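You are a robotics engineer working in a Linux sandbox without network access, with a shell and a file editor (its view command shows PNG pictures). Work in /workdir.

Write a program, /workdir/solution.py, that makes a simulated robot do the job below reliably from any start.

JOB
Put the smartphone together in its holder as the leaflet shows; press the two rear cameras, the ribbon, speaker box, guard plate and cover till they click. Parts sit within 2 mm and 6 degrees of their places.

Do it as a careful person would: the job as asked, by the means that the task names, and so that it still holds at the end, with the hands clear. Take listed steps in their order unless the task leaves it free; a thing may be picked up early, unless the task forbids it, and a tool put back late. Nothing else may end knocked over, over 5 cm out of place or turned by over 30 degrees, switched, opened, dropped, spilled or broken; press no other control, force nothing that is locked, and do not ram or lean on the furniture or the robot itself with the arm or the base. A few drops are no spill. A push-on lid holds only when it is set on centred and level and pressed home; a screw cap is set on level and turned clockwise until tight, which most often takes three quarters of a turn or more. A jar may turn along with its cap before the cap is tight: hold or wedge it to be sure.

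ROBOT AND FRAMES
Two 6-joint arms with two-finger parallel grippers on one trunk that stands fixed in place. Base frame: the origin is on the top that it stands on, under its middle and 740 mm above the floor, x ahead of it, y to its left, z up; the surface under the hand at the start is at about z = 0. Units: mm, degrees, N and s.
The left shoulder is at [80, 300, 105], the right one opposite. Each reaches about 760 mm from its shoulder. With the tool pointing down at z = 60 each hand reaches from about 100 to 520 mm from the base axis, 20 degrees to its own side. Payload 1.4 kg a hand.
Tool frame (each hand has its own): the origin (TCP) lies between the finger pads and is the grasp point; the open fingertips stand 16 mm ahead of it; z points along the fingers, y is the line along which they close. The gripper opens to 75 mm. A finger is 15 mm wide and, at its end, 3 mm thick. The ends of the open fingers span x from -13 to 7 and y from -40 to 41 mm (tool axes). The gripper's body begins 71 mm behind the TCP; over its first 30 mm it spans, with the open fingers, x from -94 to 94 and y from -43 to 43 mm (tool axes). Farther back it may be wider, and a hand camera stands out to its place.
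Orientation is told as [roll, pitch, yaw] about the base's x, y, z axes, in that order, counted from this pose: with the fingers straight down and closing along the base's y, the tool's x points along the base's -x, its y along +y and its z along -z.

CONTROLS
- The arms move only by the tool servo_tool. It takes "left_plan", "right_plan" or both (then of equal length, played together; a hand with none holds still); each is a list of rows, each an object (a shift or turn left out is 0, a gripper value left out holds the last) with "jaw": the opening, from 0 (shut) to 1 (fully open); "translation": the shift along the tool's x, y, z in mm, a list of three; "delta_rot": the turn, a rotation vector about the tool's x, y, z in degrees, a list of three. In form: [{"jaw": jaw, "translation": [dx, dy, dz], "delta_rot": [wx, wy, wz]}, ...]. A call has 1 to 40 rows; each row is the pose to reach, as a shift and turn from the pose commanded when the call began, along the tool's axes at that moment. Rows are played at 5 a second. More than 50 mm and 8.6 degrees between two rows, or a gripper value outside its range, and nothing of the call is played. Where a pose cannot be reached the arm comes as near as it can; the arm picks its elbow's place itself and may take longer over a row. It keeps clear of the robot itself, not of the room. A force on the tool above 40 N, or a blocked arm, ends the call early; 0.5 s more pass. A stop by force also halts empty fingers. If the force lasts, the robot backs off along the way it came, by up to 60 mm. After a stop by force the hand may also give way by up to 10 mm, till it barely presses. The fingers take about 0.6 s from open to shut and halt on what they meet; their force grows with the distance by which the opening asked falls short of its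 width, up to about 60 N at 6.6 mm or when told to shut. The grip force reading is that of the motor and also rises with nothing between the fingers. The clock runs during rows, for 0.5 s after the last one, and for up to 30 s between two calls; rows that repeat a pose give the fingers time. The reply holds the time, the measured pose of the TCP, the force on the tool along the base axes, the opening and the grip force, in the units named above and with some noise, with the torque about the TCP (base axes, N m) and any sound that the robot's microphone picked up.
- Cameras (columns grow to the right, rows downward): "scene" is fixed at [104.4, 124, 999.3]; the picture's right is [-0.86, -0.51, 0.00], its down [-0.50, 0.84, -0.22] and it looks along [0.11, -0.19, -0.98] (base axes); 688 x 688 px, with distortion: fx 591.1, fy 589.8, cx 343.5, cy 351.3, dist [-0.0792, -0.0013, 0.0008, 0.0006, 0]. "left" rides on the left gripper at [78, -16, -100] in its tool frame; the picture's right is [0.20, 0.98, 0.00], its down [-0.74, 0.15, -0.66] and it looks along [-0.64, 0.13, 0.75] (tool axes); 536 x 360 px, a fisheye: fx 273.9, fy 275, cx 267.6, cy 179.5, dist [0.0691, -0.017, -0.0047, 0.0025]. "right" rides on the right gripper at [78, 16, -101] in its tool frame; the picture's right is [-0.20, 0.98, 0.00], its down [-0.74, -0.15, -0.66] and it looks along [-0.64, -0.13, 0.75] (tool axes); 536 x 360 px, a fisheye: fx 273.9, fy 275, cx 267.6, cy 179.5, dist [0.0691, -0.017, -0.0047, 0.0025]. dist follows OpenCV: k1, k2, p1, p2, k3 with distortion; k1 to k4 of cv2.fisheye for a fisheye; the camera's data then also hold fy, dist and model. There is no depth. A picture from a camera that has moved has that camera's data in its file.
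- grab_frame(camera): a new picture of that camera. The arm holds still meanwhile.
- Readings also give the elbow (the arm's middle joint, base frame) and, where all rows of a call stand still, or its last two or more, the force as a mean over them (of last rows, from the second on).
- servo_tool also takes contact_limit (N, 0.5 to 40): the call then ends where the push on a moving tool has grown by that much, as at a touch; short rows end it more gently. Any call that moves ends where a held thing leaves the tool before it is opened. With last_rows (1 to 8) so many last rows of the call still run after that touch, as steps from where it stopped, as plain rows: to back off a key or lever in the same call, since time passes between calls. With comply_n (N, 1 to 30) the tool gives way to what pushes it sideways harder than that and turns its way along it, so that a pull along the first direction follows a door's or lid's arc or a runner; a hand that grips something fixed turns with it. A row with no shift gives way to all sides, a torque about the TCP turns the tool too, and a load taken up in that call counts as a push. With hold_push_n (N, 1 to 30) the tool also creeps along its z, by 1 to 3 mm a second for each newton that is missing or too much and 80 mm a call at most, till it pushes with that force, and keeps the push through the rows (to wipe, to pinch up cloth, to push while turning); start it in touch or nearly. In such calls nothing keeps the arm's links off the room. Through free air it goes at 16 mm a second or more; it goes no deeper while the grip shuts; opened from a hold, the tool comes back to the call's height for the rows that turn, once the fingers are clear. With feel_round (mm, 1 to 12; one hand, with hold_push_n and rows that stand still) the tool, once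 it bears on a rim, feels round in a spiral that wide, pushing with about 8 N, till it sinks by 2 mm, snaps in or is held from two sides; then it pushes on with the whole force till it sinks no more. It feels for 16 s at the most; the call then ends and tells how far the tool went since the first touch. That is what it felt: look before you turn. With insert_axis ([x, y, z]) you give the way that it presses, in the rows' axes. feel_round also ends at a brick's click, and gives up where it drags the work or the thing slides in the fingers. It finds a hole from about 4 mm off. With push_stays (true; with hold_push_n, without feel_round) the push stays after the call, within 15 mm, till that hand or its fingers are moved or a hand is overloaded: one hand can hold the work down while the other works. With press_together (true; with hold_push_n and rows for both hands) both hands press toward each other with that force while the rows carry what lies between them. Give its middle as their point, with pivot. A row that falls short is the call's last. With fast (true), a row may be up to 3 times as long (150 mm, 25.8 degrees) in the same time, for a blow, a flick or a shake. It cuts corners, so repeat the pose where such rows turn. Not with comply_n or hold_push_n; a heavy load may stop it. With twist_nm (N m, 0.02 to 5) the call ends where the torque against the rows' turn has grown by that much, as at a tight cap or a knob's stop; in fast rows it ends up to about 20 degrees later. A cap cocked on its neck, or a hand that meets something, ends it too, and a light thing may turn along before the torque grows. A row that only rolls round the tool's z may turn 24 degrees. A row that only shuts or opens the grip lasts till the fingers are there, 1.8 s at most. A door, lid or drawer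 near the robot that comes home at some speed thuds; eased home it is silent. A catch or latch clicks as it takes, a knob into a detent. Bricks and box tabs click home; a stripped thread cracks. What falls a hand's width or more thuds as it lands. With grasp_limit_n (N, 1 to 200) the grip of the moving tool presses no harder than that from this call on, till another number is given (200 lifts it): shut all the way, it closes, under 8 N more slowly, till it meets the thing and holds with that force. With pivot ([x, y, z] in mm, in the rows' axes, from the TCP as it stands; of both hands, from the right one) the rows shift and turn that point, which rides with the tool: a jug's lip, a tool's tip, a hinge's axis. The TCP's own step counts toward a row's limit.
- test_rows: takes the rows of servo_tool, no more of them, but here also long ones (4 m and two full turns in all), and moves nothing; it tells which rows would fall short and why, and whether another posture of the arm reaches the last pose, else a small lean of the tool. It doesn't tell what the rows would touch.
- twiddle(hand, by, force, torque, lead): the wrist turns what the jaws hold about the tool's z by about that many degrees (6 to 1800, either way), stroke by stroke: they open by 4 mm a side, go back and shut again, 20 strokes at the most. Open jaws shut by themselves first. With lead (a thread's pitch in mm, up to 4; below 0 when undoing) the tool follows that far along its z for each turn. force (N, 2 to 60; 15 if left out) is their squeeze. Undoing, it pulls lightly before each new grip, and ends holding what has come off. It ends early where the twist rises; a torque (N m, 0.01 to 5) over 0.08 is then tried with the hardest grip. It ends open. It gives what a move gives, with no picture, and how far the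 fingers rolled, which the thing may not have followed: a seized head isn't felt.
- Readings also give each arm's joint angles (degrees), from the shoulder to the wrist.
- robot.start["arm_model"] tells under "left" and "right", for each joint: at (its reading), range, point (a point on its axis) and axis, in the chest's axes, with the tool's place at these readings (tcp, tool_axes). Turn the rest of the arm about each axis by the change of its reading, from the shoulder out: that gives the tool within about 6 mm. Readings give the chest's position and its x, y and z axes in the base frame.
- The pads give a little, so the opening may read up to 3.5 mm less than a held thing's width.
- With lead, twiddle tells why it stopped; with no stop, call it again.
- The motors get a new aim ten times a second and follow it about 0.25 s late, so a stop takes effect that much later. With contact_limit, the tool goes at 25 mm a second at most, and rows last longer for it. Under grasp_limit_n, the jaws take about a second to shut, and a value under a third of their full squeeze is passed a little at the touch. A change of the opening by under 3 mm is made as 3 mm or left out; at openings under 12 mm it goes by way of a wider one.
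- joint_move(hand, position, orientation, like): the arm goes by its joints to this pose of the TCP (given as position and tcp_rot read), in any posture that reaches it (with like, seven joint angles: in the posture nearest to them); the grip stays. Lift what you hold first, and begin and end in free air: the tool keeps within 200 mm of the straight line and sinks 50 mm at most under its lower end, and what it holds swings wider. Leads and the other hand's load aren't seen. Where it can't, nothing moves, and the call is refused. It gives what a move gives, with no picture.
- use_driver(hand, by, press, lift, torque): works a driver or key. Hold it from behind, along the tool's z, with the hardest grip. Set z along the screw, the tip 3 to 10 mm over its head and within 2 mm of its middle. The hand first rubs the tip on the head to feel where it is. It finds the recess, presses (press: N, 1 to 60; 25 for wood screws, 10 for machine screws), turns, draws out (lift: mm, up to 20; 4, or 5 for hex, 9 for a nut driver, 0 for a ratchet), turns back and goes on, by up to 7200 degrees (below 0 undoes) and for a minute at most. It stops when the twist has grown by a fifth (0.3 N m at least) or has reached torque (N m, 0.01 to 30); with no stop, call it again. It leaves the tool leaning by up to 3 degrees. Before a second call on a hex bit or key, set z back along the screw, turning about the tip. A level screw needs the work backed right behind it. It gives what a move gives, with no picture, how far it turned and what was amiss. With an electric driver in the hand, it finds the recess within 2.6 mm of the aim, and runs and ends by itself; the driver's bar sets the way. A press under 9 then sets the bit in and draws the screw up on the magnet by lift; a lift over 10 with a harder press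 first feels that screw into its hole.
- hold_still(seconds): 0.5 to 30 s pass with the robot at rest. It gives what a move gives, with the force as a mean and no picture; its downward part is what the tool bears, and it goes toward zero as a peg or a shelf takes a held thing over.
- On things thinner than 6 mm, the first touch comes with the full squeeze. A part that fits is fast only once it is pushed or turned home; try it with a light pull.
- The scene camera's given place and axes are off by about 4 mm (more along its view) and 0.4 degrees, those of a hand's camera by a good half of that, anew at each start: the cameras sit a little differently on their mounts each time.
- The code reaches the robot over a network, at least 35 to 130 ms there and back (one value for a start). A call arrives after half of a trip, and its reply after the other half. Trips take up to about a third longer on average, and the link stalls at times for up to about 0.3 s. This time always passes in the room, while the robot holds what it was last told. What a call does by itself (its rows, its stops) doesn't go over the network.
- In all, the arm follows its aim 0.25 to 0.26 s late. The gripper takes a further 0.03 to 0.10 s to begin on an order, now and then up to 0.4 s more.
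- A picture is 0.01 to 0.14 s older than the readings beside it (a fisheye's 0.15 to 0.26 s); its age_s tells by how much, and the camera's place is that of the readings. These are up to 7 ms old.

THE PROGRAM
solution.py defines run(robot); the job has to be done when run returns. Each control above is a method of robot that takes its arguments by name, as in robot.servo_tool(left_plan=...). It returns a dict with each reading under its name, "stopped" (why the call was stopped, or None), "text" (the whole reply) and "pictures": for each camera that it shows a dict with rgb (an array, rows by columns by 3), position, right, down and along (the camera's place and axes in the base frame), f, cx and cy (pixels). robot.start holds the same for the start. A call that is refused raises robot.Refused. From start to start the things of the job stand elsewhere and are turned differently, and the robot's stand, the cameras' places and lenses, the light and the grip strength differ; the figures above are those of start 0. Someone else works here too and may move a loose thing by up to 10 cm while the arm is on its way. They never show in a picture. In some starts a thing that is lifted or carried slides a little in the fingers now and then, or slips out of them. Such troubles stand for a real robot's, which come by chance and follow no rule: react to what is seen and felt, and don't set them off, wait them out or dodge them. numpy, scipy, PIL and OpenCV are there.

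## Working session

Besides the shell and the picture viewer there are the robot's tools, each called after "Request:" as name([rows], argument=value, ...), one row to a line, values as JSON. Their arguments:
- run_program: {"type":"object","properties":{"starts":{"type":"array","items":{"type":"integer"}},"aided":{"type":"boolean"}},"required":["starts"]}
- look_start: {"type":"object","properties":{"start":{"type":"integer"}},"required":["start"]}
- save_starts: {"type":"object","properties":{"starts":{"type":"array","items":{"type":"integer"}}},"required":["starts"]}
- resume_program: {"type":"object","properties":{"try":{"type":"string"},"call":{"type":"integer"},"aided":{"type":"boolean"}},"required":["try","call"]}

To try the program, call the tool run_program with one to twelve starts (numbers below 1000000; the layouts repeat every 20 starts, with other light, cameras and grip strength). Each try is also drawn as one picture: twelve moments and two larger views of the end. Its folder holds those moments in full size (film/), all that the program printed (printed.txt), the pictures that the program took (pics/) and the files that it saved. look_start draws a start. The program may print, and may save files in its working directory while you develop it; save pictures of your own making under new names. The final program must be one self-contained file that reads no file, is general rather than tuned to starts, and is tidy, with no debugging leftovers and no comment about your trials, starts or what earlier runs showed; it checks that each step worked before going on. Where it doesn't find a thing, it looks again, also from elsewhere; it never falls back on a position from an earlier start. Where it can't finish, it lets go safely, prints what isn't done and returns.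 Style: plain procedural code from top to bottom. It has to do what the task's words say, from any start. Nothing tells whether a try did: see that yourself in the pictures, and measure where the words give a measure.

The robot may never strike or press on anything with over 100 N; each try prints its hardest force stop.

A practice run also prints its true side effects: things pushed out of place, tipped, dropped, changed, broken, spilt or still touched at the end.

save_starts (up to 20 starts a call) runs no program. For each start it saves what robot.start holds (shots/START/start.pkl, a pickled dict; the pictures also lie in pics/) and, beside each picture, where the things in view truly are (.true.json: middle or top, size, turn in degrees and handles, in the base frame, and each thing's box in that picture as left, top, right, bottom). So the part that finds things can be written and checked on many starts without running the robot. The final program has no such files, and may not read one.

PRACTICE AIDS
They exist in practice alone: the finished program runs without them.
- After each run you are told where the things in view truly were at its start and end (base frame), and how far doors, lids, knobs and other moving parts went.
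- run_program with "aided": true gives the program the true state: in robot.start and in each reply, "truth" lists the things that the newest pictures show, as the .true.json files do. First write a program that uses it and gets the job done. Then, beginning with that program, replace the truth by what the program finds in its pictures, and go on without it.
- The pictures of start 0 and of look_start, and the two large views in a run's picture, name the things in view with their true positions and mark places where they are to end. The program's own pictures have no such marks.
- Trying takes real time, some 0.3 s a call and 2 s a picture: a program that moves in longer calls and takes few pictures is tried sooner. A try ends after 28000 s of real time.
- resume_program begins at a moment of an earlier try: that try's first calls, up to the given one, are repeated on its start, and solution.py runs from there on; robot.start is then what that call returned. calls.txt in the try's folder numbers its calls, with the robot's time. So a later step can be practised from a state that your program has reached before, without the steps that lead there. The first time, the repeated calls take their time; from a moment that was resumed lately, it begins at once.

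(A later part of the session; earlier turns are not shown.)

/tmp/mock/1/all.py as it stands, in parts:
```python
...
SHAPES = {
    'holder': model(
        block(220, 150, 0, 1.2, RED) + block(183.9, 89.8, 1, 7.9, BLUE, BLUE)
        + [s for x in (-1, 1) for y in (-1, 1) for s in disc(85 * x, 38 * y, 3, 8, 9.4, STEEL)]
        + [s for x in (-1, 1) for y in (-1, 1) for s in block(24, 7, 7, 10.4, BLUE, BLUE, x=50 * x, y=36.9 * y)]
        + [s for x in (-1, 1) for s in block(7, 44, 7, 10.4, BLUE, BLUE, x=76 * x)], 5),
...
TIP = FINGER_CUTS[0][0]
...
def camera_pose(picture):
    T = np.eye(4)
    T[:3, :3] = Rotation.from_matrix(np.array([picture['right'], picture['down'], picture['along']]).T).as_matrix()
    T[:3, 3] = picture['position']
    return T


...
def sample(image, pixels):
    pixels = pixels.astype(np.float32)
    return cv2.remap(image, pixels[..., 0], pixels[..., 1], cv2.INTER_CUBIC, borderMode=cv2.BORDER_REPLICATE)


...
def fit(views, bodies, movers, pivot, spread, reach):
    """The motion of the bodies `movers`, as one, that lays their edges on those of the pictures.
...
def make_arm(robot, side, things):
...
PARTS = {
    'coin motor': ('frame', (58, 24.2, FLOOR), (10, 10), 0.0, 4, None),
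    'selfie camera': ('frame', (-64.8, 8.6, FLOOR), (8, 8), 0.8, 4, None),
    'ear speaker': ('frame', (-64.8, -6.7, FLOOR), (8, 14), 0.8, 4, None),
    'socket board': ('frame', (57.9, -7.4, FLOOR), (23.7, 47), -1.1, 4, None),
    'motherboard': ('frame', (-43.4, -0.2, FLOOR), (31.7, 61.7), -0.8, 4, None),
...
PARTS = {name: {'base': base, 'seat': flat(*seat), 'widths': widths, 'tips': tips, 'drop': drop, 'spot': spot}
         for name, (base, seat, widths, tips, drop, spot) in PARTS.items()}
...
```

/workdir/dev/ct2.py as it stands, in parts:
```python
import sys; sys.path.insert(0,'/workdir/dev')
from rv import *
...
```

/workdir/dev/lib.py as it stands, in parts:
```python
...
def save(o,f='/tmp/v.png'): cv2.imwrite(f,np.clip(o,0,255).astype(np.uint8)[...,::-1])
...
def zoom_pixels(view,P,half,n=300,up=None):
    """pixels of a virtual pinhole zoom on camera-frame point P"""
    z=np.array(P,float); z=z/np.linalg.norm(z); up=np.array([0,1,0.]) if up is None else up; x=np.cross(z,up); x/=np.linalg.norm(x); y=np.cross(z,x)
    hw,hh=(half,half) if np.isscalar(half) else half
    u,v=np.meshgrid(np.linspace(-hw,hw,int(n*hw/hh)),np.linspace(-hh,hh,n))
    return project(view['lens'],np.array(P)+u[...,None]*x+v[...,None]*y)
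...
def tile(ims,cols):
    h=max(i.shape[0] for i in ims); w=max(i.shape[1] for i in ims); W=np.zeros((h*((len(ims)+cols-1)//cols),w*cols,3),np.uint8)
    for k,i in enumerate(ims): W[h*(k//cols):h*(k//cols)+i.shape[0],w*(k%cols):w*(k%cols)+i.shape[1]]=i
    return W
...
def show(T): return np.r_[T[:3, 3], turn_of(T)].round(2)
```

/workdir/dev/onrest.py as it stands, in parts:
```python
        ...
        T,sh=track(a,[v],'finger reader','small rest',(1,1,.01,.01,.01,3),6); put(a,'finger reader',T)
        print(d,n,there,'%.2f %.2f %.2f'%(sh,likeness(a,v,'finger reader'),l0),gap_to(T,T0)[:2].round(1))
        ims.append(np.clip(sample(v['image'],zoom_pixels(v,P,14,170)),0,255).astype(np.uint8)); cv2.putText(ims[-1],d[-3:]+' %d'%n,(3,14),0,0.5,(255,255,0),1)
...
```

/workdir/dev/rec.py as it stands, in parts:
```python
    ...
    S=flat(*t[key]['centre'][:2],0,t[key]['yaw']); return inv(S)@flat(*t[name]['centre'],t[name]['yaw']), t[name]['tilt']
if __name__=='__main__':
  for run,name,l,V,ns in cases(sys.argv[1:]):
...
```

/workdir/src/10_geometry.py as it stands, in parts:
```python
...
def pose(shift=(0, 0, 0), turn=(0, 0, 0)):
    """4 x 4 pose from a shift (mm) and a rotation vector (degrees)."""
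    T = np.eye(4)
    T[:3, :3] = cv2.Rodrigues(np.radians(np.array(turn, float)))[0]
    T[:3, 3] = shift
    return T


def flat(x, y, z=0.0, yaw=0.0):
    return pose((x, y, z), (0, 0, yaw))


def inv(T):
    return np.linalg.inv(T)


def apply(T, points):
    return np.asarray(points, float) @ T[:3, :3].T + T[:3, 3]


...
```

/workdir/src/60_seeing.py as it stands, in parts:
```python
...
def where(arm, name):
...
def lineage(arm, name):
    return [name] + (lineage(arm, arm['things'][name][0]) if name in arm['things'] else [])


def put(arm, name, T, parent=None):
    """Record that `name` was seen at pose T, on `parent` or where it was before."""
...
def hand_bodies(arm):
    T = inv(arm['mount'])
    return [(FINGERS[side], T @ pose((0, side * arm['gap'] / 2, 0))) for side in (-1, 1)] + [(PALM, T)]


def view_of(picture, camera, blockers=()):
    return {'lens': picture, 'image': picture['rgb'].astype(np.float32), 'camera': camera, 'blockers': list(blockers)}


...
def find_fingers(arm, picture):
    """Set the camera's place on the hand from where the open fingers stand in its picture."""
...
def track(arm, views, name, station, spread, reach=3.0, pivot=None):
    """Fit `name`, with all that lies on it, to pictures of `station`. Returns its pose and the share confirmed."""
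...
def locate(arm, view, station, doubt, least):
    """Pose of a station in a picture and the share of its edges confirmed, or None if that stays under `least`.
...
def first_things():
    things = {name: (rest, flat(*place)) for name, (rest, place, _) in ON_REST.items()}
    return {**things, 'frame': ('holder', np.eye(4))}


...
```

Request:
run_program(starts=[701,704,705,707,712,718])

```text
start 701: the program ran to its end; ended at 751 s after 463 calls; force stops 0; side effects: none; picture: runs/037_start701/film.png
truly, at the start (base frame, mm): ear speaker middle [305.0, 261.0, 13.0], turned -92.0 degrees; selfie camera middle [303.0, 206.0, 13.0], turned -92.0 degrees; coin motor middle [381.0, -345.0, 13.0], turned -88.0 degrees; motherboard middle [390.0, 245.0, 12.0], turned -92.0 degrees; socket board middle [292.0, -254.0, 13.0], turned -88.0 degrees; pouch battery middle [378.0, -261.0, 13.0], turned -88.0 degrees; finger reader middle [301.0, 151.0, 12.0], turned -92.0 degrees; large camera middle [239.0, 249.0, 15.0], turned -92.0 degrees; small camera middle [236.0, 174.0, 14.0], turned -92.0 degrees; link ribbon middle [224.0, -299.0, 10.0], turned -88.0 degrees; speaker box middle [295.0, -334.0, 12.0], turned -88.0 degrees; guard plate middle [384.0, 165.0, 12.0], turned -92.0 degrees; rear cover middle [462.0, -71.0, 4.0], turned 100.0 degrees; large parts rest middle [309.0, -296.0, 6.0], turned -88.0 degrees; green slim plug middle [395.0, 406.0, 4.0], turned -90.0 degrees; small parts rest middle [318.0, 205.0, 6.0], turned -92.0 degrees
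truly, at the end (base frame, mm): motherboard middle [293.0, 3.0, 13.0], turned -90.0 degrees; socket board middle [285.0, -98.0, 13.0], turned -90.0 degrees; pouch battery middle [293.0, -50.0, 13.0], turned -90.0 degrees; finger reader middle [293.0, 10.0, 17.0], turned -92.0 degrees; large camera middle [316.0, 22.0, 15.0], turned -89.0 degrees; small camera middle [316.0, 7.0, 15.0], turned -90.0 degrees; link ribbon middle [273.0, -49.0, 15.0], turned -90.0 degrees; speaker box middle [302.0, -98.0, 16.0], turned -90.0 degrees; guard plate middle [285.0, 14.0, 16.0], turned -90.0 degrees; rear cover middle [293.0, -40.0, 16.0], turned -90.0 degrees; yellow dock lead middle [290.0, 514.0, 2.0]; green dock lead middle [290.0, 425.0, 2.0]; black dock lead middle [290.0, 601.0, 2.0]; large parts rest middle [309.0, -296.0, 6.0], turned -88.0 degrees; yellow round plug middle [397.0, 494.0, 5.0], turned -90.0 degrees; green wide plug middle [394.0, 446.0, 4.0], turned -90.0 degrees
The phone is put together.

start 704: the program ran to its end; ended at 1011 s after 716 calls; force stops 0; side effects: none; picture: runs/037_start704/film.png
truly, at the start (base frame, mm): ear speaker middle [283.0, 344.0, 13.0], turned -83.0 degrees; selfie camera middle [290.0, 289.0, 13.0], turned -83.0 degrees; coin motor middle [350.0, -228.0, 13.0], turned -73.0 degrees; motherboard middle [369.0, 342.0, 12.0], turned -83.0 degrees; socket board middle [241.0, -164.0, 13.0], turned -73.0 degrees; pouch battery middle [325.0, -148.0, 13.0], turned -73.0 degrees; finger reader middle [297.0, 234.0, 12.0], turned -83.0 degrees; large camera middle [220.0, 320.0, 15.0], turned -83.0 degrees; small camera middle [230.0, 246.0, 14.0], turned -83.0 degrees; link ribbon middle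 [187.0, -225.0, 10.0], turned -73.0 degrees; speaker box middle [265.0, -240.0, 12.0], turned -73.0 degrees; guard plate middle [377.0, 262.0, 12.0], turned -83.0 degrees; rear cover middle [445.0, -10.0, 4.0], turned -176.0 degrees; small parts rest middle [304.0, 291.0, 6.0], turned -83.0 degrees; large parts rest middle [268.0, -199.0, 6.0], turned -73.0 degrees; green slim plug middle [395.0, 506.0, 4.0], turned -90.0 degrees
truly, at the end (base frame, mm): motherboard middle [293.0, 103.0, 13.0], turned -90.0 degrees; socket board middle [286.0, 2.0, 13.0], turned -90.0 degrees; pouch battery middle [293.0, 51.0, 13.0], turned -90.0 degrees; finger reader middle [293.0, 109.0, 17.0], turned -89.0 degrees; large camera middle [316.0, 122.0, 15.0], turned -90.0 degrees; small camera middle [316.0, 107.0, 15.0], turned -90.0 degrees; link ribbon middle [273.0, 51.0, 15.0], turned -90.0 degrees; speaker box middle [303.0, 2.0, 16.0], turned -90.0 degrees; guard plate middle [285.0, 114.0, 16.0], turned -90.0 degrees; rear cover middle [293.0, 60.0, 16.0], turned -90.0 degrees; green dock lead middle [290.0, 525.0, 2.0]; yellow dock lead middle [290.0, 614.0, 2.0]; green slim plug middle [395.0, 506.0, 4.0], turned -90.0 degrees; small parts rest middle [304.0, 291.0, 6.0], turned -83.0 degrees; green wide plug middle [394.0, 546.0, 4.0], turned -90.0 degrees; yellow round plug middle [397.0, 594.0, 5.0], turned -90.0 degrees
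Looking for the socket board again.
Trying the motherboard again: the hand did not come to its place
The phone is put together.

start 705: the program ran to its end; ended at 693 s after 433 calls; force stops 0; side effects: none; picture: runs/037_start705/film.png
truly, at the start (base frame, mm): ear speaker middle [275.0, 32.0, 13.0], turned -110.0 degrees; coin motor middle [229.0, -583.0, 13.0], turned -110.0 degrees; motherboard middle [352.0, -10.0, 12.0], turned -110.0 degrees; socket board middle [180.0, -466.0, 13.0], turned -110.0 degrees; pouch battery middle [257.0, -504.0, 13.0], turned -110.0 degrees; finger reader middle [237.0, -72.0, 12.0], turned -110.0 degrees; large camera middle [209.0, 40.0, 15.0], turned -110.0 degrees; small camera middle [183.0, -30.0, 14.0], turned -110.0 degrees; link ribbon middle [100.0, -482.0, 10.0], turned -110.0 degrees; speaker box middle [154.0, -542.0, 12.0], turned -110.0 degrees; guard plate middle [321.0, -84.0, 12.0], turned -110.0 degrees; rear cover middle [381.0, -254.0, 6.0], turned -24.0 degrees; yellow wide plug middle [344.0, 284.0, 4.0], turned -90.0 degrees; black slim plug middle [345.0, 332.0, 4.0], turned -90.0 degrees; yellow round plug middle [347.0, 244.0, 5.0], turned -90.0 degrees; black wide plug middle [344.0, 372.0, 4.0], turned -90.0 degrees
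truly, at the end (base frame, mm): finger reader middle [243.0, -240.0, 17.0], turned -89.0 degrees; guard plate middle [235.0, -236.0, 16.0], turned -90.0 degrees; rear cover middle [243.0, -290.0, 16.0], turned -90.0 degrees; large parts rest middle [180.0, -511.0, 6.0], turned -110.0 degrees; black dock lead middle [240.0, 351.0, 2.0]; black wide plug middle [344.0, 372.0, 4.0], turned -90.0 degrees; yellow dock lead middle [240.0, 264.0, 2.0]; black slim plug middle [345.0, 332.0, 4.0], turned -90.0 degrees; yellow wide plug middle [344.0, 284.0, 4.0], turned -90.0 degrees; yellow round plug middle [347.0, 244.0, 5.0], turned -90.0 degrees; green dock lead middle [240.0, 175.0, 2.0]; green wide plug middle [344.0, 196.0, 4.0], turned -90.0 degrees; green slim plug middle [345.0, 156.0, 4.0], turned -90.0 degrees; smartphone leaflet middle [582.0, -290.0, 133.0], turned -90.0 degrees
The phone is put together.

start 707: the program ran to its end; ended at 879 s after 576 calls; force stops 0; side effects: none; picture: runs/037_start707/film.png
truly, at the start (base frame, mm): ear speaker middle [351.0, 151.0, 13.0], turned -98.0 degrees; selfie camera middle [343.0, 96.0, 13.0], turned -98.0 degrees; coin motor middle [323.0, -480.0, 13.0], turned -107.0 degrees; motherboard middle [434.0, 126.0, 12.0], turned -98.0 degrees; socket board middle [270.0, -365.0, 13.0], turned -107.0 degrees; pouch battery middle [348.0, -400.0, 13.0], turned -107.0 degrees; finger reader middle [335.0, 42.0, 12.0], turned -98.0 degrees; large camera middle [284.0, 145.0, 15.0], turned -98.0 degrees; small camera middle [273.0, 71.0, 14.0], turned -98.0 degrees; link ribbon middle [191.0, -384.0, 10.0], turned -107.0 degrees; speaker box middle [246.0, -441.0, 12.0], turned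 -107.0 degrees; guard plate middle [419.0, 47.0, 12.0], turned -98.0 degrees; rear cover middle [427.0, -131.0, 6.0], turned 39.0 degrees; green slim plug middle [395.0, 306.0, 4.0], turned -90.0 degrees; green wide plug middle [394.0, 346.0, 4.0], turned -90.0 degrees; yellow round plug middle [397.0, 394.0, 5.0], turned -90.0 degrees
truly, at the end (base frame, mm): ear speaker middle [285.0, -75.0, 13.0], turned -90.0 degrees; selfie camera middle [301.0, -75.0, 13.0], turned -90.0 degrees; coin motor middle [317.0, -198.0, 13.0], turned -90.0 degrees; motherboard middle [293.0, -97.0, 13.0], turned -89.0 degrees; socket board middle [286.0, -198.0, 13.0], turned -89.0 degrees; pouch battery middle [293.0, -149.0, 13.0], turned -90.0 degrees; finger reader middle [293.0, -90.0, 17.0], turned -90.0 degrees; large camera middle [316.0, -78.0, 15.0], turned -89.0 degrees; small camera middle [316.0, -92.0, 15.0], turned -89.0 degrees; rear cover middle [293.0, -140.0, 16.0], turned -90.0 degrees; black dock lead middle [290.0, 501.0, 2.0]; yellow dock lead middle [290.0, 414.0, 2.0]; large parts rest middle [272.0, -410.0, 6.0], turned -107.0 degrees; green dock lead middle [290.0, 325.0, 2.0]; black slim plug middle [395.0, 482.0, 4.0], turned -90.0 degrees; yellow wide plug middle [394.0, 434.0, 4.0], turned -90.0 degrees
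The phone is put together.

start 712: the program ran to its end; ended at 840 s after 531 calls; force stops 0; side effects: none; picture: runs/037_start712/film.png
truly, at the start (base frame, mm): ear speaker middle [319.0, 228.0, 13.0], turned -98.0 degrees; selfie camera middle [311.0, 173.0, 13.0], turned -98.0 degrees; coin motor middle [378.0, -395.0, 13.0], turned -73.0 degrees; motherboard middle [402.0, 203.0, 12.0], turned -98.0 degrees; socket board middle [268.0, -331.0, 13.0], turned -73.0 degrees; pouch battery middle [353.0, -315.0, 13.0], turned -73.0 degrees; finger reader middle [303.0, 119.0, 12.0], turned -98.0 degrees; large camera middle [252.0, 222.0, 15.0], turned -98.0 degrees; small camera middle [242.0, 148.0, 14.0], turned -98.0 degrees; link ribbon middle [215.0, -392.0, 10.0], turned -73.0 degrees; speaker box middle [293.0, -407.0, 12.0], turned -73.0 degrees; guard plate middle [388.0, 124.0, 12.0], turned -98.0 degrees; rear cover middle [432.0, -79.0, 6.0], turned 34.0 degrees; green slim plug middle [395.0, 356.0, 4.0], turned -90.0 degrees; green wide plug middle [394.0, 396.0, 4.0], turned -90.0 degrees; large parts rest middle [296.0, -366.0, 6.0], turned -73.0 degrees
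truly, at the end (base frame, mm): motherboard middle [293.0, -46.0, 13.0], turned -90.0 degrees; pouch battery middle [293.0, -99.0, 13.0], turned -90.0 degrees; finger reader middle [293.0, -40.0, 17.0], turned -90.0 degrees; large camera middle [316.0, -28.0, 15.0], turned -89.0 degrees; small camera middle [316.0, -42.0, 15.0], turned -91.0 degrees; link ribbon middle [273.0, -98.0, 15.0], turned -90.0 degrees; speaker box middle [302.0, -148.0, 16.0], turned -90.0 degrees; guard plate middle [285.0, -36.0, 16.0], turned -90.0 degrees; rear cover middle [293.0, -90.0, 16.0], turned -90.0 degrees; yellow dock lead middle [290.0, 464.0, 2.0]; green dock lead middle [290.0, 375.0, 2.0]; black dock lead middle [290.0, 551.0, 2.0]; large parts rest middle [296.0, -366.0, 6.0], turned -73.0 degrees; yellow round plug middle [397.0, 444.0, 5.0], turned -90.0 degrees; yellow wide plug middle [394.0, 484.0, 4.0], turned -90.0 degrees; green wide plug middle [394.0, 396.0, 4.0], turned -90.0 degrees
The phone is put together.

start 718: the program ran to its end; ended at 839 s after 542 calls; force stops 0; side effects: none; picture: runs/037_start718/film.png
truly, at the start (base frame, mm): ear speaker middle [230.0, 349.0, 13.0], turned -79.0 degrees; selfie camera middle [241.0, 295.0, 13.0], turned -79.0 degrees; coin motor middle [324.0, -226.0, 13.0], turned -82.0 degrees; motherboard middle [317.0, 353.0, 12.0], turned -79.0 degrees; socket board middle [226.0, -145.0, 13.0], turned -82.0 degrees; pouch battery middle [312.0, -143.0, 13.0], turned -82.0 degrees; finger reader middle [251.0, 241.0, 12.0], turned -79.0 degrees; large camera middle [169.0, 322.0, 15.0], turned -79.0 degrees; link ribbon middle [163.0, -196.0, 10.0], turned -82.0 degrees; speaker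 box middle [238.0, -224.0, 12.0], turned -82.0 degrees; guard plate middle [329.0, 273.0, 12.0], turned -79.0 degrees; rear cover middle [146.0, 89.0, 4.0], turned 130.0 degrees; small parts rest middle [255.0, 298.0, 6.0], turned -79.0 degrees; large parts rest middle [247.0, -184.0, 6.0], turned -82.0 degrees; green slim plug middle [395.0, 506.0, 4.0], turned -90.0 degrees; smartphone frame middle [293.0, 60.0, 12.0], turned -90.0 degrees
truly, at the end (base frame, mm): finger reader middle [293.0, 110.0, 19.0], turned -88.0 degrees; guard plate middle [285.0, 113.0, 17.0], turned -90.0 degrees; rear cover middle [293.0, 60.0, 17.0], turned -90.0 degrees; green dock lead middle [290.0, 525.0, 2.0]; small parts rest middle [255.0, 298.0, 6.0], turned -79.0 degrees; yellow dock lead middle [290.0, 614.0, 2.0]; green slim plug middle [395.0, 506.0, 4.0], turned -90.0 degrees; green wide plug middle [394.0, 546.0, 4.0], turned -90.0 degrees; yellow round plug middle [397.0, 594.0, 5.0], turned -90.0 degrees; black dock lead middle [290.0, 701.0, 2.0]; yellow wide plug middle [394.0, 634.0, 4.0], turned -90.0 degrees; large parts rest middle [247.0, -184.0, 6.0], turned -82.0 degrees; black slim plug middle [395.0, 682.0, 4.0], turned -90.0 degrees; black wide plug middle [394.0, 722.0, 4.0], turned -90.0 degrees
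The phone is put together.
```

View /workdir/runs/037_start718/film.png

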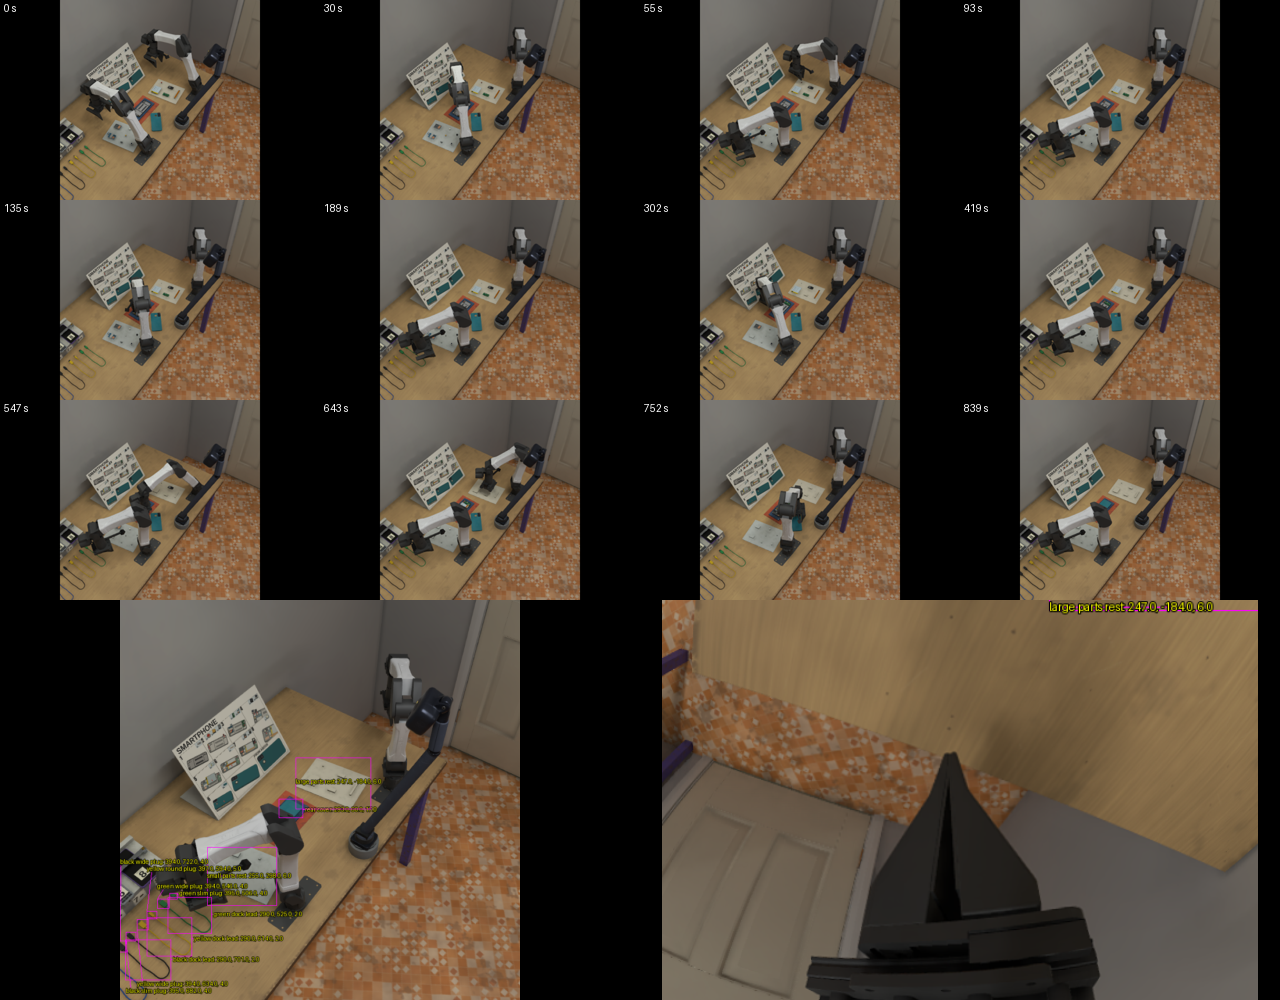

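```bash
cd /workdir; ls runs/037_start718 runs/037_start718/film; ls runs/037_start718/pics | grep png | wc -l; python - <<'E'
import json,glob,numpy as np
prev=None
for f in sorted(glob.glob('/workdir/runs/037_start718/pics/*.json')):
    j=json.load(open(f)); p=np.array(j['position']); 
    if prev is None or np.linalg.norm(p-prev)>40: print(f.split('/')[-1][:5],p.round().astype(int).tolist(),end='; ')
    prev=p
E
```

```text
runs/037_start718:
calls.txt
film
film.png
pics
printed.txt
solution.py

runs/037_start718/film:
00_0s.png
01_30s.png
02_55s.png
03_93s.png
04_135s.png
05_189s.png
06_302s.png
07_419s.png
08_547s.png
09_643s.png
10_752s.png
11_839s.png
223
000_l [321, 279, 217]; 000_r [322, -280, 225]; 000_s [-428, 868, 1396]; 003_l [147, 399, 230]; 007_r [147, -398, 232]; 008_s [-428, 868, 1396]; 010_r [188, -195, 216]; 015_l [198, 283, 216]; 019_s [-428, 868, 1396]; 022_l [238, 93, 213]; 026_s [-428, 868, 1396]; 029_l [110, 141, 216]; 033_s [-428, 868, 1396]; 035_r [193, -198, 217]; 038_r [244, -221, 167]; 055_r [237, 11, 166]; 067_r [273, -64, 159]; 073_l [210, 371, 164]; 090_l [289, 196, 163]; 108_l [223, 130, 160]; 111_l [202, 420, 163]; 127_l [269, 196, 163]; 143_l [209, 128, 160]; 148_r [153, -130, 167]; 157_r [214, 19, 168]; 170_r [242, -62, 160]; 175_l [239, 320, 166]; 184_l [208, 86, 166]; 197_l [251, 165, 160]; 199_l [123, 236, 177]; 210_l [258, 85, 180]; 259_l [276, 172, 159]; 272_l [182, 324, 193]; 282_l [326, 110, 192]; 302_l [243, 82, 165]; 317_r [232, -134, 167]; 327_r [214, 70, 169]; 342_r [248, -14, 161]; 344_r [146, -228, 168]; 353_r [250, 6, 169]; 403_r [334, 4, 165]; 418_l [242, 243, 165]; 426_l [201, 98, 168]; 455_l [245, 176, 166]; 470_r [225, -305, 165]; 479_r [279, -75, 166]; 495_r [368, -43, 164]; 510_l [218, 318, 164]; 518_l [273, 175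, 170]; 531_l [214, 113, 165]; 533_l [429, 43, 167]; 535_l [82, 127, 164]; 546_l [428, 53, 164]; 556_l [345, 82, 151]; 558_l [276, 141, 163]; 560_l [403, 194, 161]; 569_l [275, 126, 167]; 581_l [213, 63, 162]; 
```

```bash
cd /workdir && cat dev/lib.py | head -30; cat > dev/off.py <<'E'
"""python dev/off.py RUN HOLDER_X HOLDER_Y n:parts_done ... -> frame pose in the holder, fitted freely in the run's own pictures"""
import sys,json; sys.path.insert(0,'/workdir/dev')
from lib import *
def load(run,n):
    fs=sorted(f for f in glob.glob(f'/workdir/runs/{run}*/pics/*.json') if 'scene' not in f); f=min(fs,key=lambda f:abs(int(f.split('/')[-1].split('_')[0])-n))
    p=json.load(open(f)); p['rgb']=cv2.imread(f[:-4]+'png')[...,::-1].copy(); return f.split('/')[-1][:-5],p
def setup(p,x,y,done):
    things=first_things()
    for n in list(PARTS)[:done]: things[n]=PARTS[n]['base'],PARTS[n]['seat']
    C=camera_pose(p); a=dict(side='left',things=things,sees={'holder':flat(x,y,0,-90)},pose=C@pose((0,0,110))@pose((0,0,-TIP)))
    v=view_of(p,C); r=locate(a,v,'holder',25,0.4)
    if r: a['sees']['holder']=r[0]
    return a,v,r
if __name__=='__main__':
    run,x,y=sys.argv[1],float(sys.argv[2]),float(sys.argv[3])
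    for arg in sys.argv[4:]:
        n,done=map(int,arg.split(':')); f,p=load(run,n); a,v,r=setup(p,x,y,done)
        if not r: print(f,'none'); continue
        b={**a,'things':{k:e for k,e in a['things'].items() if lineage(a,k)[-1]!='holder'}}
        for _ in range(2):
            H=fit([v],[(SHAPES['holder'],where(a,'holder'))]+[(SHAPES[k],where(a,k)) for k in SHAPES if 'frame' in lineage(a,k)],[0],where(a,'holder'),np.array([1,1,1,.5,.5,.5]),3)
            F0=where(a,'frame'); a['sees']['holder']=H[0]@where(a,'holder'); put(a,'frame',F0)
            T,s=track(a,[v],'frame','holder',(1,1,2,1.5,1.5,1),6); put(a,'frame',T)
        print(f,'%.2f %.2f %.2f'%(r[1],H[1],s),show(a['things']['frame'][1]))
E
python dev/off.py 037_start718 293 59 67:1 108:2 143:3 170:4 197:5 259:6 302:7 342:8 403:9 455:10 495:11 531:12 533:12 546:12 558:12 581:13
```

```text
import glob,pickle,sys,time
for _f in sorted(glob.glob('/workdir/src/[0-9]*.py')): exec(compile(open(_f).read(),_f,'exec'))
np.set_printoptions(suppress=True,linewidth=200,precision=2)
def save(o,f='/tmp/v.png'): cv2.imwrite(f,np.clip(o,0,255).astype(np.uint8)[...,::-1])
def render(view,bodies):
    h,w=view['image'].shape[:2]; uv=np.stack(np.meshgrid(np.arange(w),np.arange(h)),-1).astype(float)
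    return cast(rays_of(view['lens'],uv),bodies)[0]
def zoom_pixels(view,P,half,n=300,up=None):
    """pixels of a virtual pinhole zoom on camera-frame point P"""
    z=np.array(P,float); z=z/np.linalg.norm(z); up=np.array([0,1,0.]) if up is None else up; x=np.cross(z,up); x/=np.linalg.norm(x); y=np.cross(z,x)
    hw,hh=(half,half) if np.isscalar(half) else half
    u,v=np.meshgrid(np.linspace(-hw,hw,int(n*hw/hh)),np.linspace(-hh,hh,n))
    return project(view['lens'],np.array(P)+u[...,None]*x+v[...,None]*y)
def gam(o,gain=1.2): return np.clip(255*(np.maximum(o[...,:3],0)*gain/255.)**0.75,0,255).astype(np.uint8)
def pair(view,bodies,P,half,n=300,up=None):
    uv=zoom_pixels(view,P,half,n,up); return gam(sample(view['image'],uv)),gam(cast(rays_of(view['lens'],uv),bodies)[0])
def overlay(view,bodies,P,half,n=300,up=None,gain=1.2):
    uv=zoom_pixels(view,P,half,n,up); a=gam(sample(view['image'],uv),gain); c=cast(rays_of(view['lens'],uv),bodies)[0]
    e=(abs(np.diff(c,axis=0,append=c[-1:])).sum(2)+abs(np.diff(c,axis=1,append=c[:,-1:])).sum(2))>12
    a[e]=(a[e]*0.4+np.array([0,255,0])*0.6); return a
def tile(ims,cols):
    h=max(i.shape[0] for i in ims); w=max(i.shape[1] for i in ims); W=np.zeros((h*((len(ims)+cols-1)//cols),w*cols,3),np.uint8)
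    for k,i in enumerate(ims): W[h*(k//cols):h*(k//cols)+i.shape[0],w*(k%cols):w*(k%cols)+i.shape[1]]=i
    return W
def ortho(v,O,xr,yr,z,res):
    x,y=np.meshgrid(np.arange(*xr,res),np.arange(yr[1],yr[0],-res)); X=apply(inv(v['C'])@O,np.stack([x,y,x*0+z],-1)); uv=project(v['view']['lens'],X).astype(np.float32)
    o=sample(v['view']['image'],uv); m=cv2.remap(v['view']['free'].astype(np.float32),uv[...,0],uv[...,1],cv2.INTER_LINEAR); r=np.linalg.norm(X,axis=-1); h=apply(inv(O),v['C'][:3,3])[2]-z
    return o,m*(h/r*130/r)**6
def stack(vs,O,xr,yr,z,res,gain=1.5,step=10):
    a=[ortho(v,O,xr,yr,z,res) for v in vs]; o=sum(i*w[...,None] for i,w in a)/(sum(w for i,w in a)[...,None]+1e-12); o=gam(o,gain).copy()
067_right 0.65 0.78 0.62 [ 0.3   0.07 -0.01  0.29  0.05 -0.14]
108_left 0.80 0.86 0.79 [ 0.41 -0.05  0.1   0.24  0.11 -0.07]
143_left 0.76 0.83 0.75 [ 0.33  0.05 -0.03  0.09 -0.02 -0.11]
170_right 0.76 0.80 0.75 [ 0.36 -0.04  0.06  0.3  -0.11 -0.17]
197_left 0.75 0.73 0.76 [ 0.25  0.03  0.13  0.33  0.08 -0.07]
259_left 0.65 0.76 0.64 [ 0.11  0.3   0.12  0.3   0.09 -0.  ]
302_left 0.74 0.95 0.70 [-0.04  0.22  0.05  0.38  0.12 -0.02]
342_right 0.70 0.76 0.68 [-0.04  0.38 -0.23  0.42  0.14  0.06]
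403_right 0.62 0.79 0.59 [-0.5  -0.36  0.14 -0.22 -0.28  0.07]
455_left 0.71 0.75 0.72 [ 0.29  0.25  0.37 -0.23  0.21  0.14]
495_right 0.56 0.75 0.53 [ 0.57  0.55  0.54  0.17 -0.83  0.23]
531_left 0.77 0.88 0.75 [ 0.21 -0.01  0.47 -0.31  0.32  0.06]
533_left 0.68 0.94 0.67 [ 0.21  0.15  0.03 -0.35  0.83 -0.54]
546_left 0.64 0.73 0.66 [ 0.58  1.02  0.8  -0.02  0.85 -0.51]
558_left 0.69 0.83 0.67 [0.31 0.32 0.39 0.19 0.34 0.16]
581_left 0.70 0.78 0.81 [ 0.26  0.72  0.88  0.62 -1.11 -0.15]
```

```bash
cd /workdir && cat > /tmp/z.py <<'E'
import sys; sys.path.insert(0,'/workdir/dev')
from off import *
ims=[]
for n,done in ((197,5),(302,7),(342,8),(403,9),(455,10),(495,11),(531,12),(581,13)):
    f,p=load('037_start718',n); a,v,r=setup(p,293,59,done)
    P=apply(inv(v['camera'])@where(a,'holder'),(-52,0,12))
    im=gam(sample(v['image'],zoom_pixels(v,P,42,420)),1.4).copy(); cv2.putText(im,f,(3,14),0,0.5,(255,255,0),1); ims.append(im)
save(tile(ims,4))
E
python /tmp/z.py; tail -n 3 runs/037_start718/calls.txt; ls runs/037_start718/pics | tail -n 8
```

```text
540 832.7 s servo_tool
541 837.8 s servo_tool
542 838.6 s joint_move
581_left.json
581_left.png
583_left.json
583_left.png
585_left.json
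585_left.png
587_left.json
587_left.png
```

View /tmp/v.png

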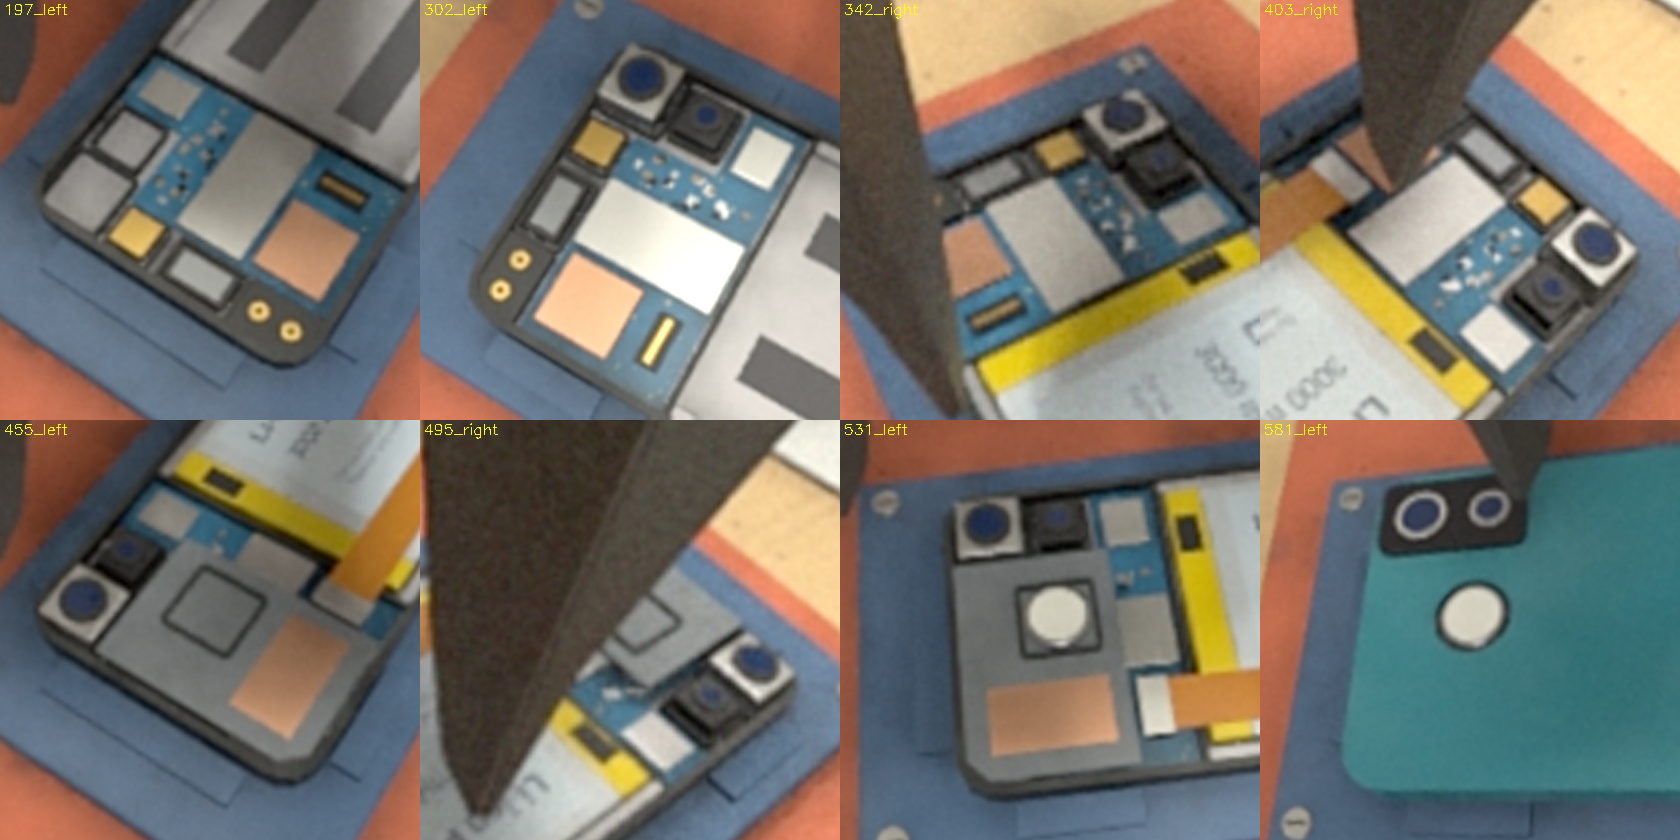

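```bash
cd /workdir && cat > /tmp/z2.py <<'E'
import sys; sys.path.insert(0,'/workdir/dev')
from off import *
S=pickle.load(open('/workdir/shots/18/start.pkl','rb'))
class R: start=S
M={s:make_arm(R,s,{})['mount'] for s in ('left','right')}
def only(a,v,names,spread,reach,pivot):
    al=[k for k in SHAPES if lineage(a,k)[-1]=='holder']
    return fit([v],[(SHAPES[k],where(a,k)) for k in al],[al.index(k) for k in names],where(a,pivot),np.array(spread,float),reach)
def go(run,n,done,x=293,y=59):
    f,p=load(run,n); side=f.split('_')[1]; a,v,r=setup(p,x,y,done); a.update(mount=M[side].copy(),gap=75.0); find_fingers(a,p); v['blockers']=hand_bodies(a)
    a['sees']['holder']=locate(a,v,'holder',3,0.3)[0]; H0=where(a,'holder')
    mh,sh=only(a,v,['holder'],(1,1,1,.5,.5,.5),3,'holder'); mf,sf=only(a,v,['frame'],(1,1,2,1.5,1.5,1),5,'frame')
    out='%s H%.2f F%.2f %s'%(f,sh,sf,show(inv(mh@H0)@mf@H0))
    put(a,'frame',mf@H0)
    for k in list(PARTS)[6:done]:
        T,s=track(a,[v],k,'holder',(.15,.15,2,.3,.3,.5),5); out+=' %s %.1f(%.2f)'%(k[:5],(inv(where(a,k))@T)[2,3],s)
    print(out)
for n,done in ((300,7),(302,7),(340,8),(342,8),(401,9),(403,9),(453,10),(455,10),(493,11),(495,11),(529,12),(531,12),(533,12),(558,12),(579,13),(581,13)): go('037_start718',n,done)
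E
python /tmp/z2.py; python - <<'E'
import json,glob,numpy as np
for f in sorted(glob.glob('/workdir/runs/037_start718/pics/*.json')):
    n=int(f.split('/')[-1].split('_')[0])
    if 395<n<512 or n>565: print(f.split('/')[-1][:5],np.array(json.load(open(f))['position']).round().astype(int).tolist(),end='; ')
E
```

```text
299_left H0.94 F0.69 [-0.06 -0.08 -0.13 -0.6   0.07 -0.08] large 0.9(1.00)
302_left H0.96 F0.77 [-0.06  0.22  0.01  0.37  0.04  0.  ] large 1.9(0.63)
340_right H0.96 F0.74 [0.11 0.11 0.17 0.11 0.46 0.3 ] large -0.2(0.66) pouch 0.2(0.84)
342_right H0.94 F0.71 [-0.01  0.31 -0.04  0.54 -0.03  0.03] large 0.0(0.78) pouch -0.2(1.00)
401_right H0.97 F0.65 [-0.68 -0.11 -0.22  0.32 -0.31  0.01] large 0.2(0.59) pouch -0.2(1.00) link  0.9(0.95)
403_right H0.96 F0.60 [-0.36 -0.31 -0.01 -0.73 -0.2   0.1 ] large 0.4(0.70) pouch -0.0(0.81) link  1.6(0.88)
453_left H0.92 F0.75 [ 0.28  0.42  0.03  0.32 -0.23 -0.12] large 0.1(0.85) pouch 0.6(0.72) link  -0.2(0.88) guard 1.3(0.75)
455_left H0.97 F0.83 [0.24 0.25 0.13 0.3  0.16 0.18] large 0.1(0.63) pouch 0.3(0.82) link  -0.2(0.84) guard 0.7(0.87)
493_right H0.88 F0.72 [ 0.91  0.46  0.33 -0.27 -0.97  0.21] large 1.1(0.83) pouch 0.0(0.95) link  0.2(0.72) guard 2.1(0.86) speak 0.7(0.71)
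495_right H0.97 F0.71 [ 0.14 -0.12 -0.67 -0.64 -0.54  0.17] large 1.1(0.66) pouch 0.7(0.92) link  0.3(0.59) guard 2.6(0.68) speak 1.2(0.62)
529_left H0.84 F0.68 [-0.06  0.24  0.57 -0.19  0.25  0.15] large -0.3(0.81) pouch 0.1(0.79) link  -0.2(0.59) guard 0.4(0.86) speak -0.2(0.88) finge 0.8(0.92)
531_left H0.98 F0.78 [ 0.38  0.37 -0.07  0.59  0.07  0.08] large 0.2(0.83) pouch 0.7(0.82) link  0.1(0.88) guard 0.8(0.83) speak -0.1(0.77) finge 0.9(0.94)
533_left H0.97 F0.80 [ 0.14 -0.38 -0.68 -0.33  1.04 -0.84] large 0.3(0.70) pouch 0.9(0.94) link  0.4(0.76) guard 1.2(0.80) speak 0.6(0.49) finge 1.8(0.96)
558_left H0.96 F0.68 [0.03 0.31 0.57 0.08 0.17 0.31] large 0.1(0.81) pouch 0.1(0.89) link  -0.3(0.70) guard 0.3(0.60) speak -0.3(0.70) finge -1.9(0.35)
579_left H0.98 F0.00 [ 0.3   0.2   0.06 -0.36  0.14 -0.07] large 0.0(0.00) pouch 0.0(0.00) link  0.0(0.00) guard 0.0(0.00) speak 0.0(0.00) finge 0.0(0.00) rear  0.6(0.76)
581_left H0.96 F0.00 [-0.04  0.47  0.02 -0.31  0.01 -0.02] large -0.0(0.00) pouch -0.0(0.00) link  0.0(0.00) guard -0.0(0.00) speak 0.0(0.00) finge 0.0(0.00) rear  0.8(0.86)
397_r [248, 15, 134]; 401_r [249, 14, 147]; 403_r [334, 4, 165]; 405_r [313, -15, 172]; 407_r [312, -18, 146]; 409_r [312, -15, 138]; 418_l [242, 243, 165]; 420_l [254, 247, 137]; 422_l [252, 248, 124]; 426_l [201, 98, 168]; 429_l [204, 98, 142]; 431_l [203, 101, 132]; 433_l [202, 101, 134]; 435_l [203, 100, 133]; 437_l [203, 101, 133]; 439_l [203, 101, 133]; 441_l [203, 100, 133]; 443_l [203, 100, 133]; 445_l [203, 100, 133]; 447_l [204, 101, 134]; 449_l [204, 101, 135]; 453_l [205, 101, 145]; 455_l [245, 176, 166]; 458_l [269, 183, 169]; 460_l [269, 182, 144]; 462_l [267, 182, 135]; 470_r [225, -305, 165]; 472_r [229, -303, 139]; 474_r [229, -303, 126]; 479_r [279, -75, 166]; 481_r [283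, -76, 143]; 483_r [285, -75, 137]; 485_r [285, -76, 137]; 487_r [287, -76, 137]; 489_r [286, -76, 137]; 493_r [286, -76, 147]; 495_r [368, -43, 164]; 497_r [345, -66, 169]; 499_r [344, -70, 143]; 502_r [342, -66, 136]; 510_l [218, 318, 164]; 569_l [275, 126, 167]; 571_l [276, 129, 140]; 573_l [272, 128, 137]; 575_l [273, 128, 137]; 579_l [273, 129, 147]; 581_l [213, 63, 162]; 583_l [212, 43, 169]; 585_l [211, 43, 145]; 587_l [209, 44, 137]; 
```

```bash
cd /workdir && cat > /tmp/z3.py <<'E'
exec(open('/tmp/z2.py').read().split('def go')[0])
def go(run,n,done,names,x=293,y=59):
    f,p=load(run,n); side=f.split('_')[1]; a,v,r=setup(p,x,y,done); a.update(mount=M[side].copy(),gap=75.0); find_fingers(a,p); v['blockers']=hand_bodies(a)
    a['sees']['holder']=locate(a,v,'holder',3,0.3)[0]; put(a,'frame',track(a,[v],'frame','holder',(.3,.3,.01,.01,.01,.3))[0])
    return a,v
for pair,done,names in (((106,108),2,['selfie camera']),((141,143),3,['selfie camera','ear speaker']),((195,197),5,['selfie camera','ear speaker','motherboard']),((257,259),6,['selfie camera','ear speaker','motherboard']),((299,302),7,['selfie camera','ear speaker','motherboard']),((342,403),9,['selfie camera','ear speaker','motherboard','small camera']),((453,455),10,['guard plate']),((529,531),12,['guard plate','finger reader'])):
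    (a,v),(b,w)=[go('037_start718',n,done,names) for n in pair]; w['camera']=where(a,'frame')@inv(where(b,'frame'))@w['camera']
    for k in names:
        T,s=track(a,[v,w],k,'holder',(1,1,1.5,4,4,3),4); print(pair,k,'%.2f'%s,show(inv(where(a,k))@T))
ims=[]
for n,done in ((141,3),(143,3),(195,5),(197,5),(257,6),(259,6),(299,7),(302,7)):
    a,v=go('037_start718',n,done,[]); P=apply(inv(v['camera'])@where(a,'holder'),(-63,0,12))
    im=gam(sample(v['image'],zoom_pixels(v,P,17,330)),1.5).copy(); cv2.putText(im,str(n),(3,14),0,0.5,(255,255,0),1); ims.append(im)
save(tile(ims,4))
E
python /tmp/z3.py
```

```text
(106, 108) selfie camera 0.96 [ 1.07  0.14 -0.38 -3.91 -6.47 -1.39]
(141, 143) selfie camera 0.95 [ 1.22  0.41 -0.77 -3.21 -4.76 -1.58]
(141, 143) ear speaker 0.72 [ 0.17 -0.24  0.34 -1.79 -8.89 -0.01]
(195, 197) selfie camera 0.91 [ 0.34  0.25 -0.2  -3.44 -1.27 -0.45]
(195, 197) ear speaker 0.85 [-0.05 -0.09 -0.02 -1.27 -3.26  1.  ]
(195, 197) motherboard 0.89 [ 0.17 -0.02 -0.18  0.33 -0.99 -0.32]
(257, 259) selfie camera 0.88 [ 0.3   0.38  0.42  0.15 -0.82 -0.33]
(257, 259) ear speaker 0.82 [-0.13 -0.13  0.   -0.36 -0.23  1.31]
(257, 259) motherboard 0.89 [ 0.15 -0.04 -0.23  0.63  0.76  0.14]
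(299, 302) selfie camera 0.97 [ 0.59  0.44  0.29  1.28 -4.3  -0.41]
(299, 302) ear speaker 0.82 [-0.07  0.01 -0.1   1.17 -2.55  1.02]
(299, 302) motherboard 0.84 [ 0.2  -0.09 -0.04  0.77 -1.54 -0.29]
(342, 403) selfie camera 0.96 [-0.24  0.14 -0.24 -1.88 -1.04  0.05]
(342, 403) ear speaker 0.96 [-0.29 -0.01  0.41  0.52  8.22 -0.66]
(342, 403) motherboard 0.90 [ 0.22 -0.01 -0.02  0.3  -0.15 -0.4 ]
(342, 403) small camera 0.32 [-2.91  0.29  0.64  3.35 -2.97 -1.84]
(453, 455) guard plate 0.87 [0.01 0.01 0.68 0.94 1.25 0.47]
(529, 531) guard plate 0.87 [-0.09 -0.17  0.58  0.28  0.68  0.4 ]
(529, 531) finger reader 0.93 [-0.21 -0.39  1.08  0.47 -0.03 -0.  ]
```

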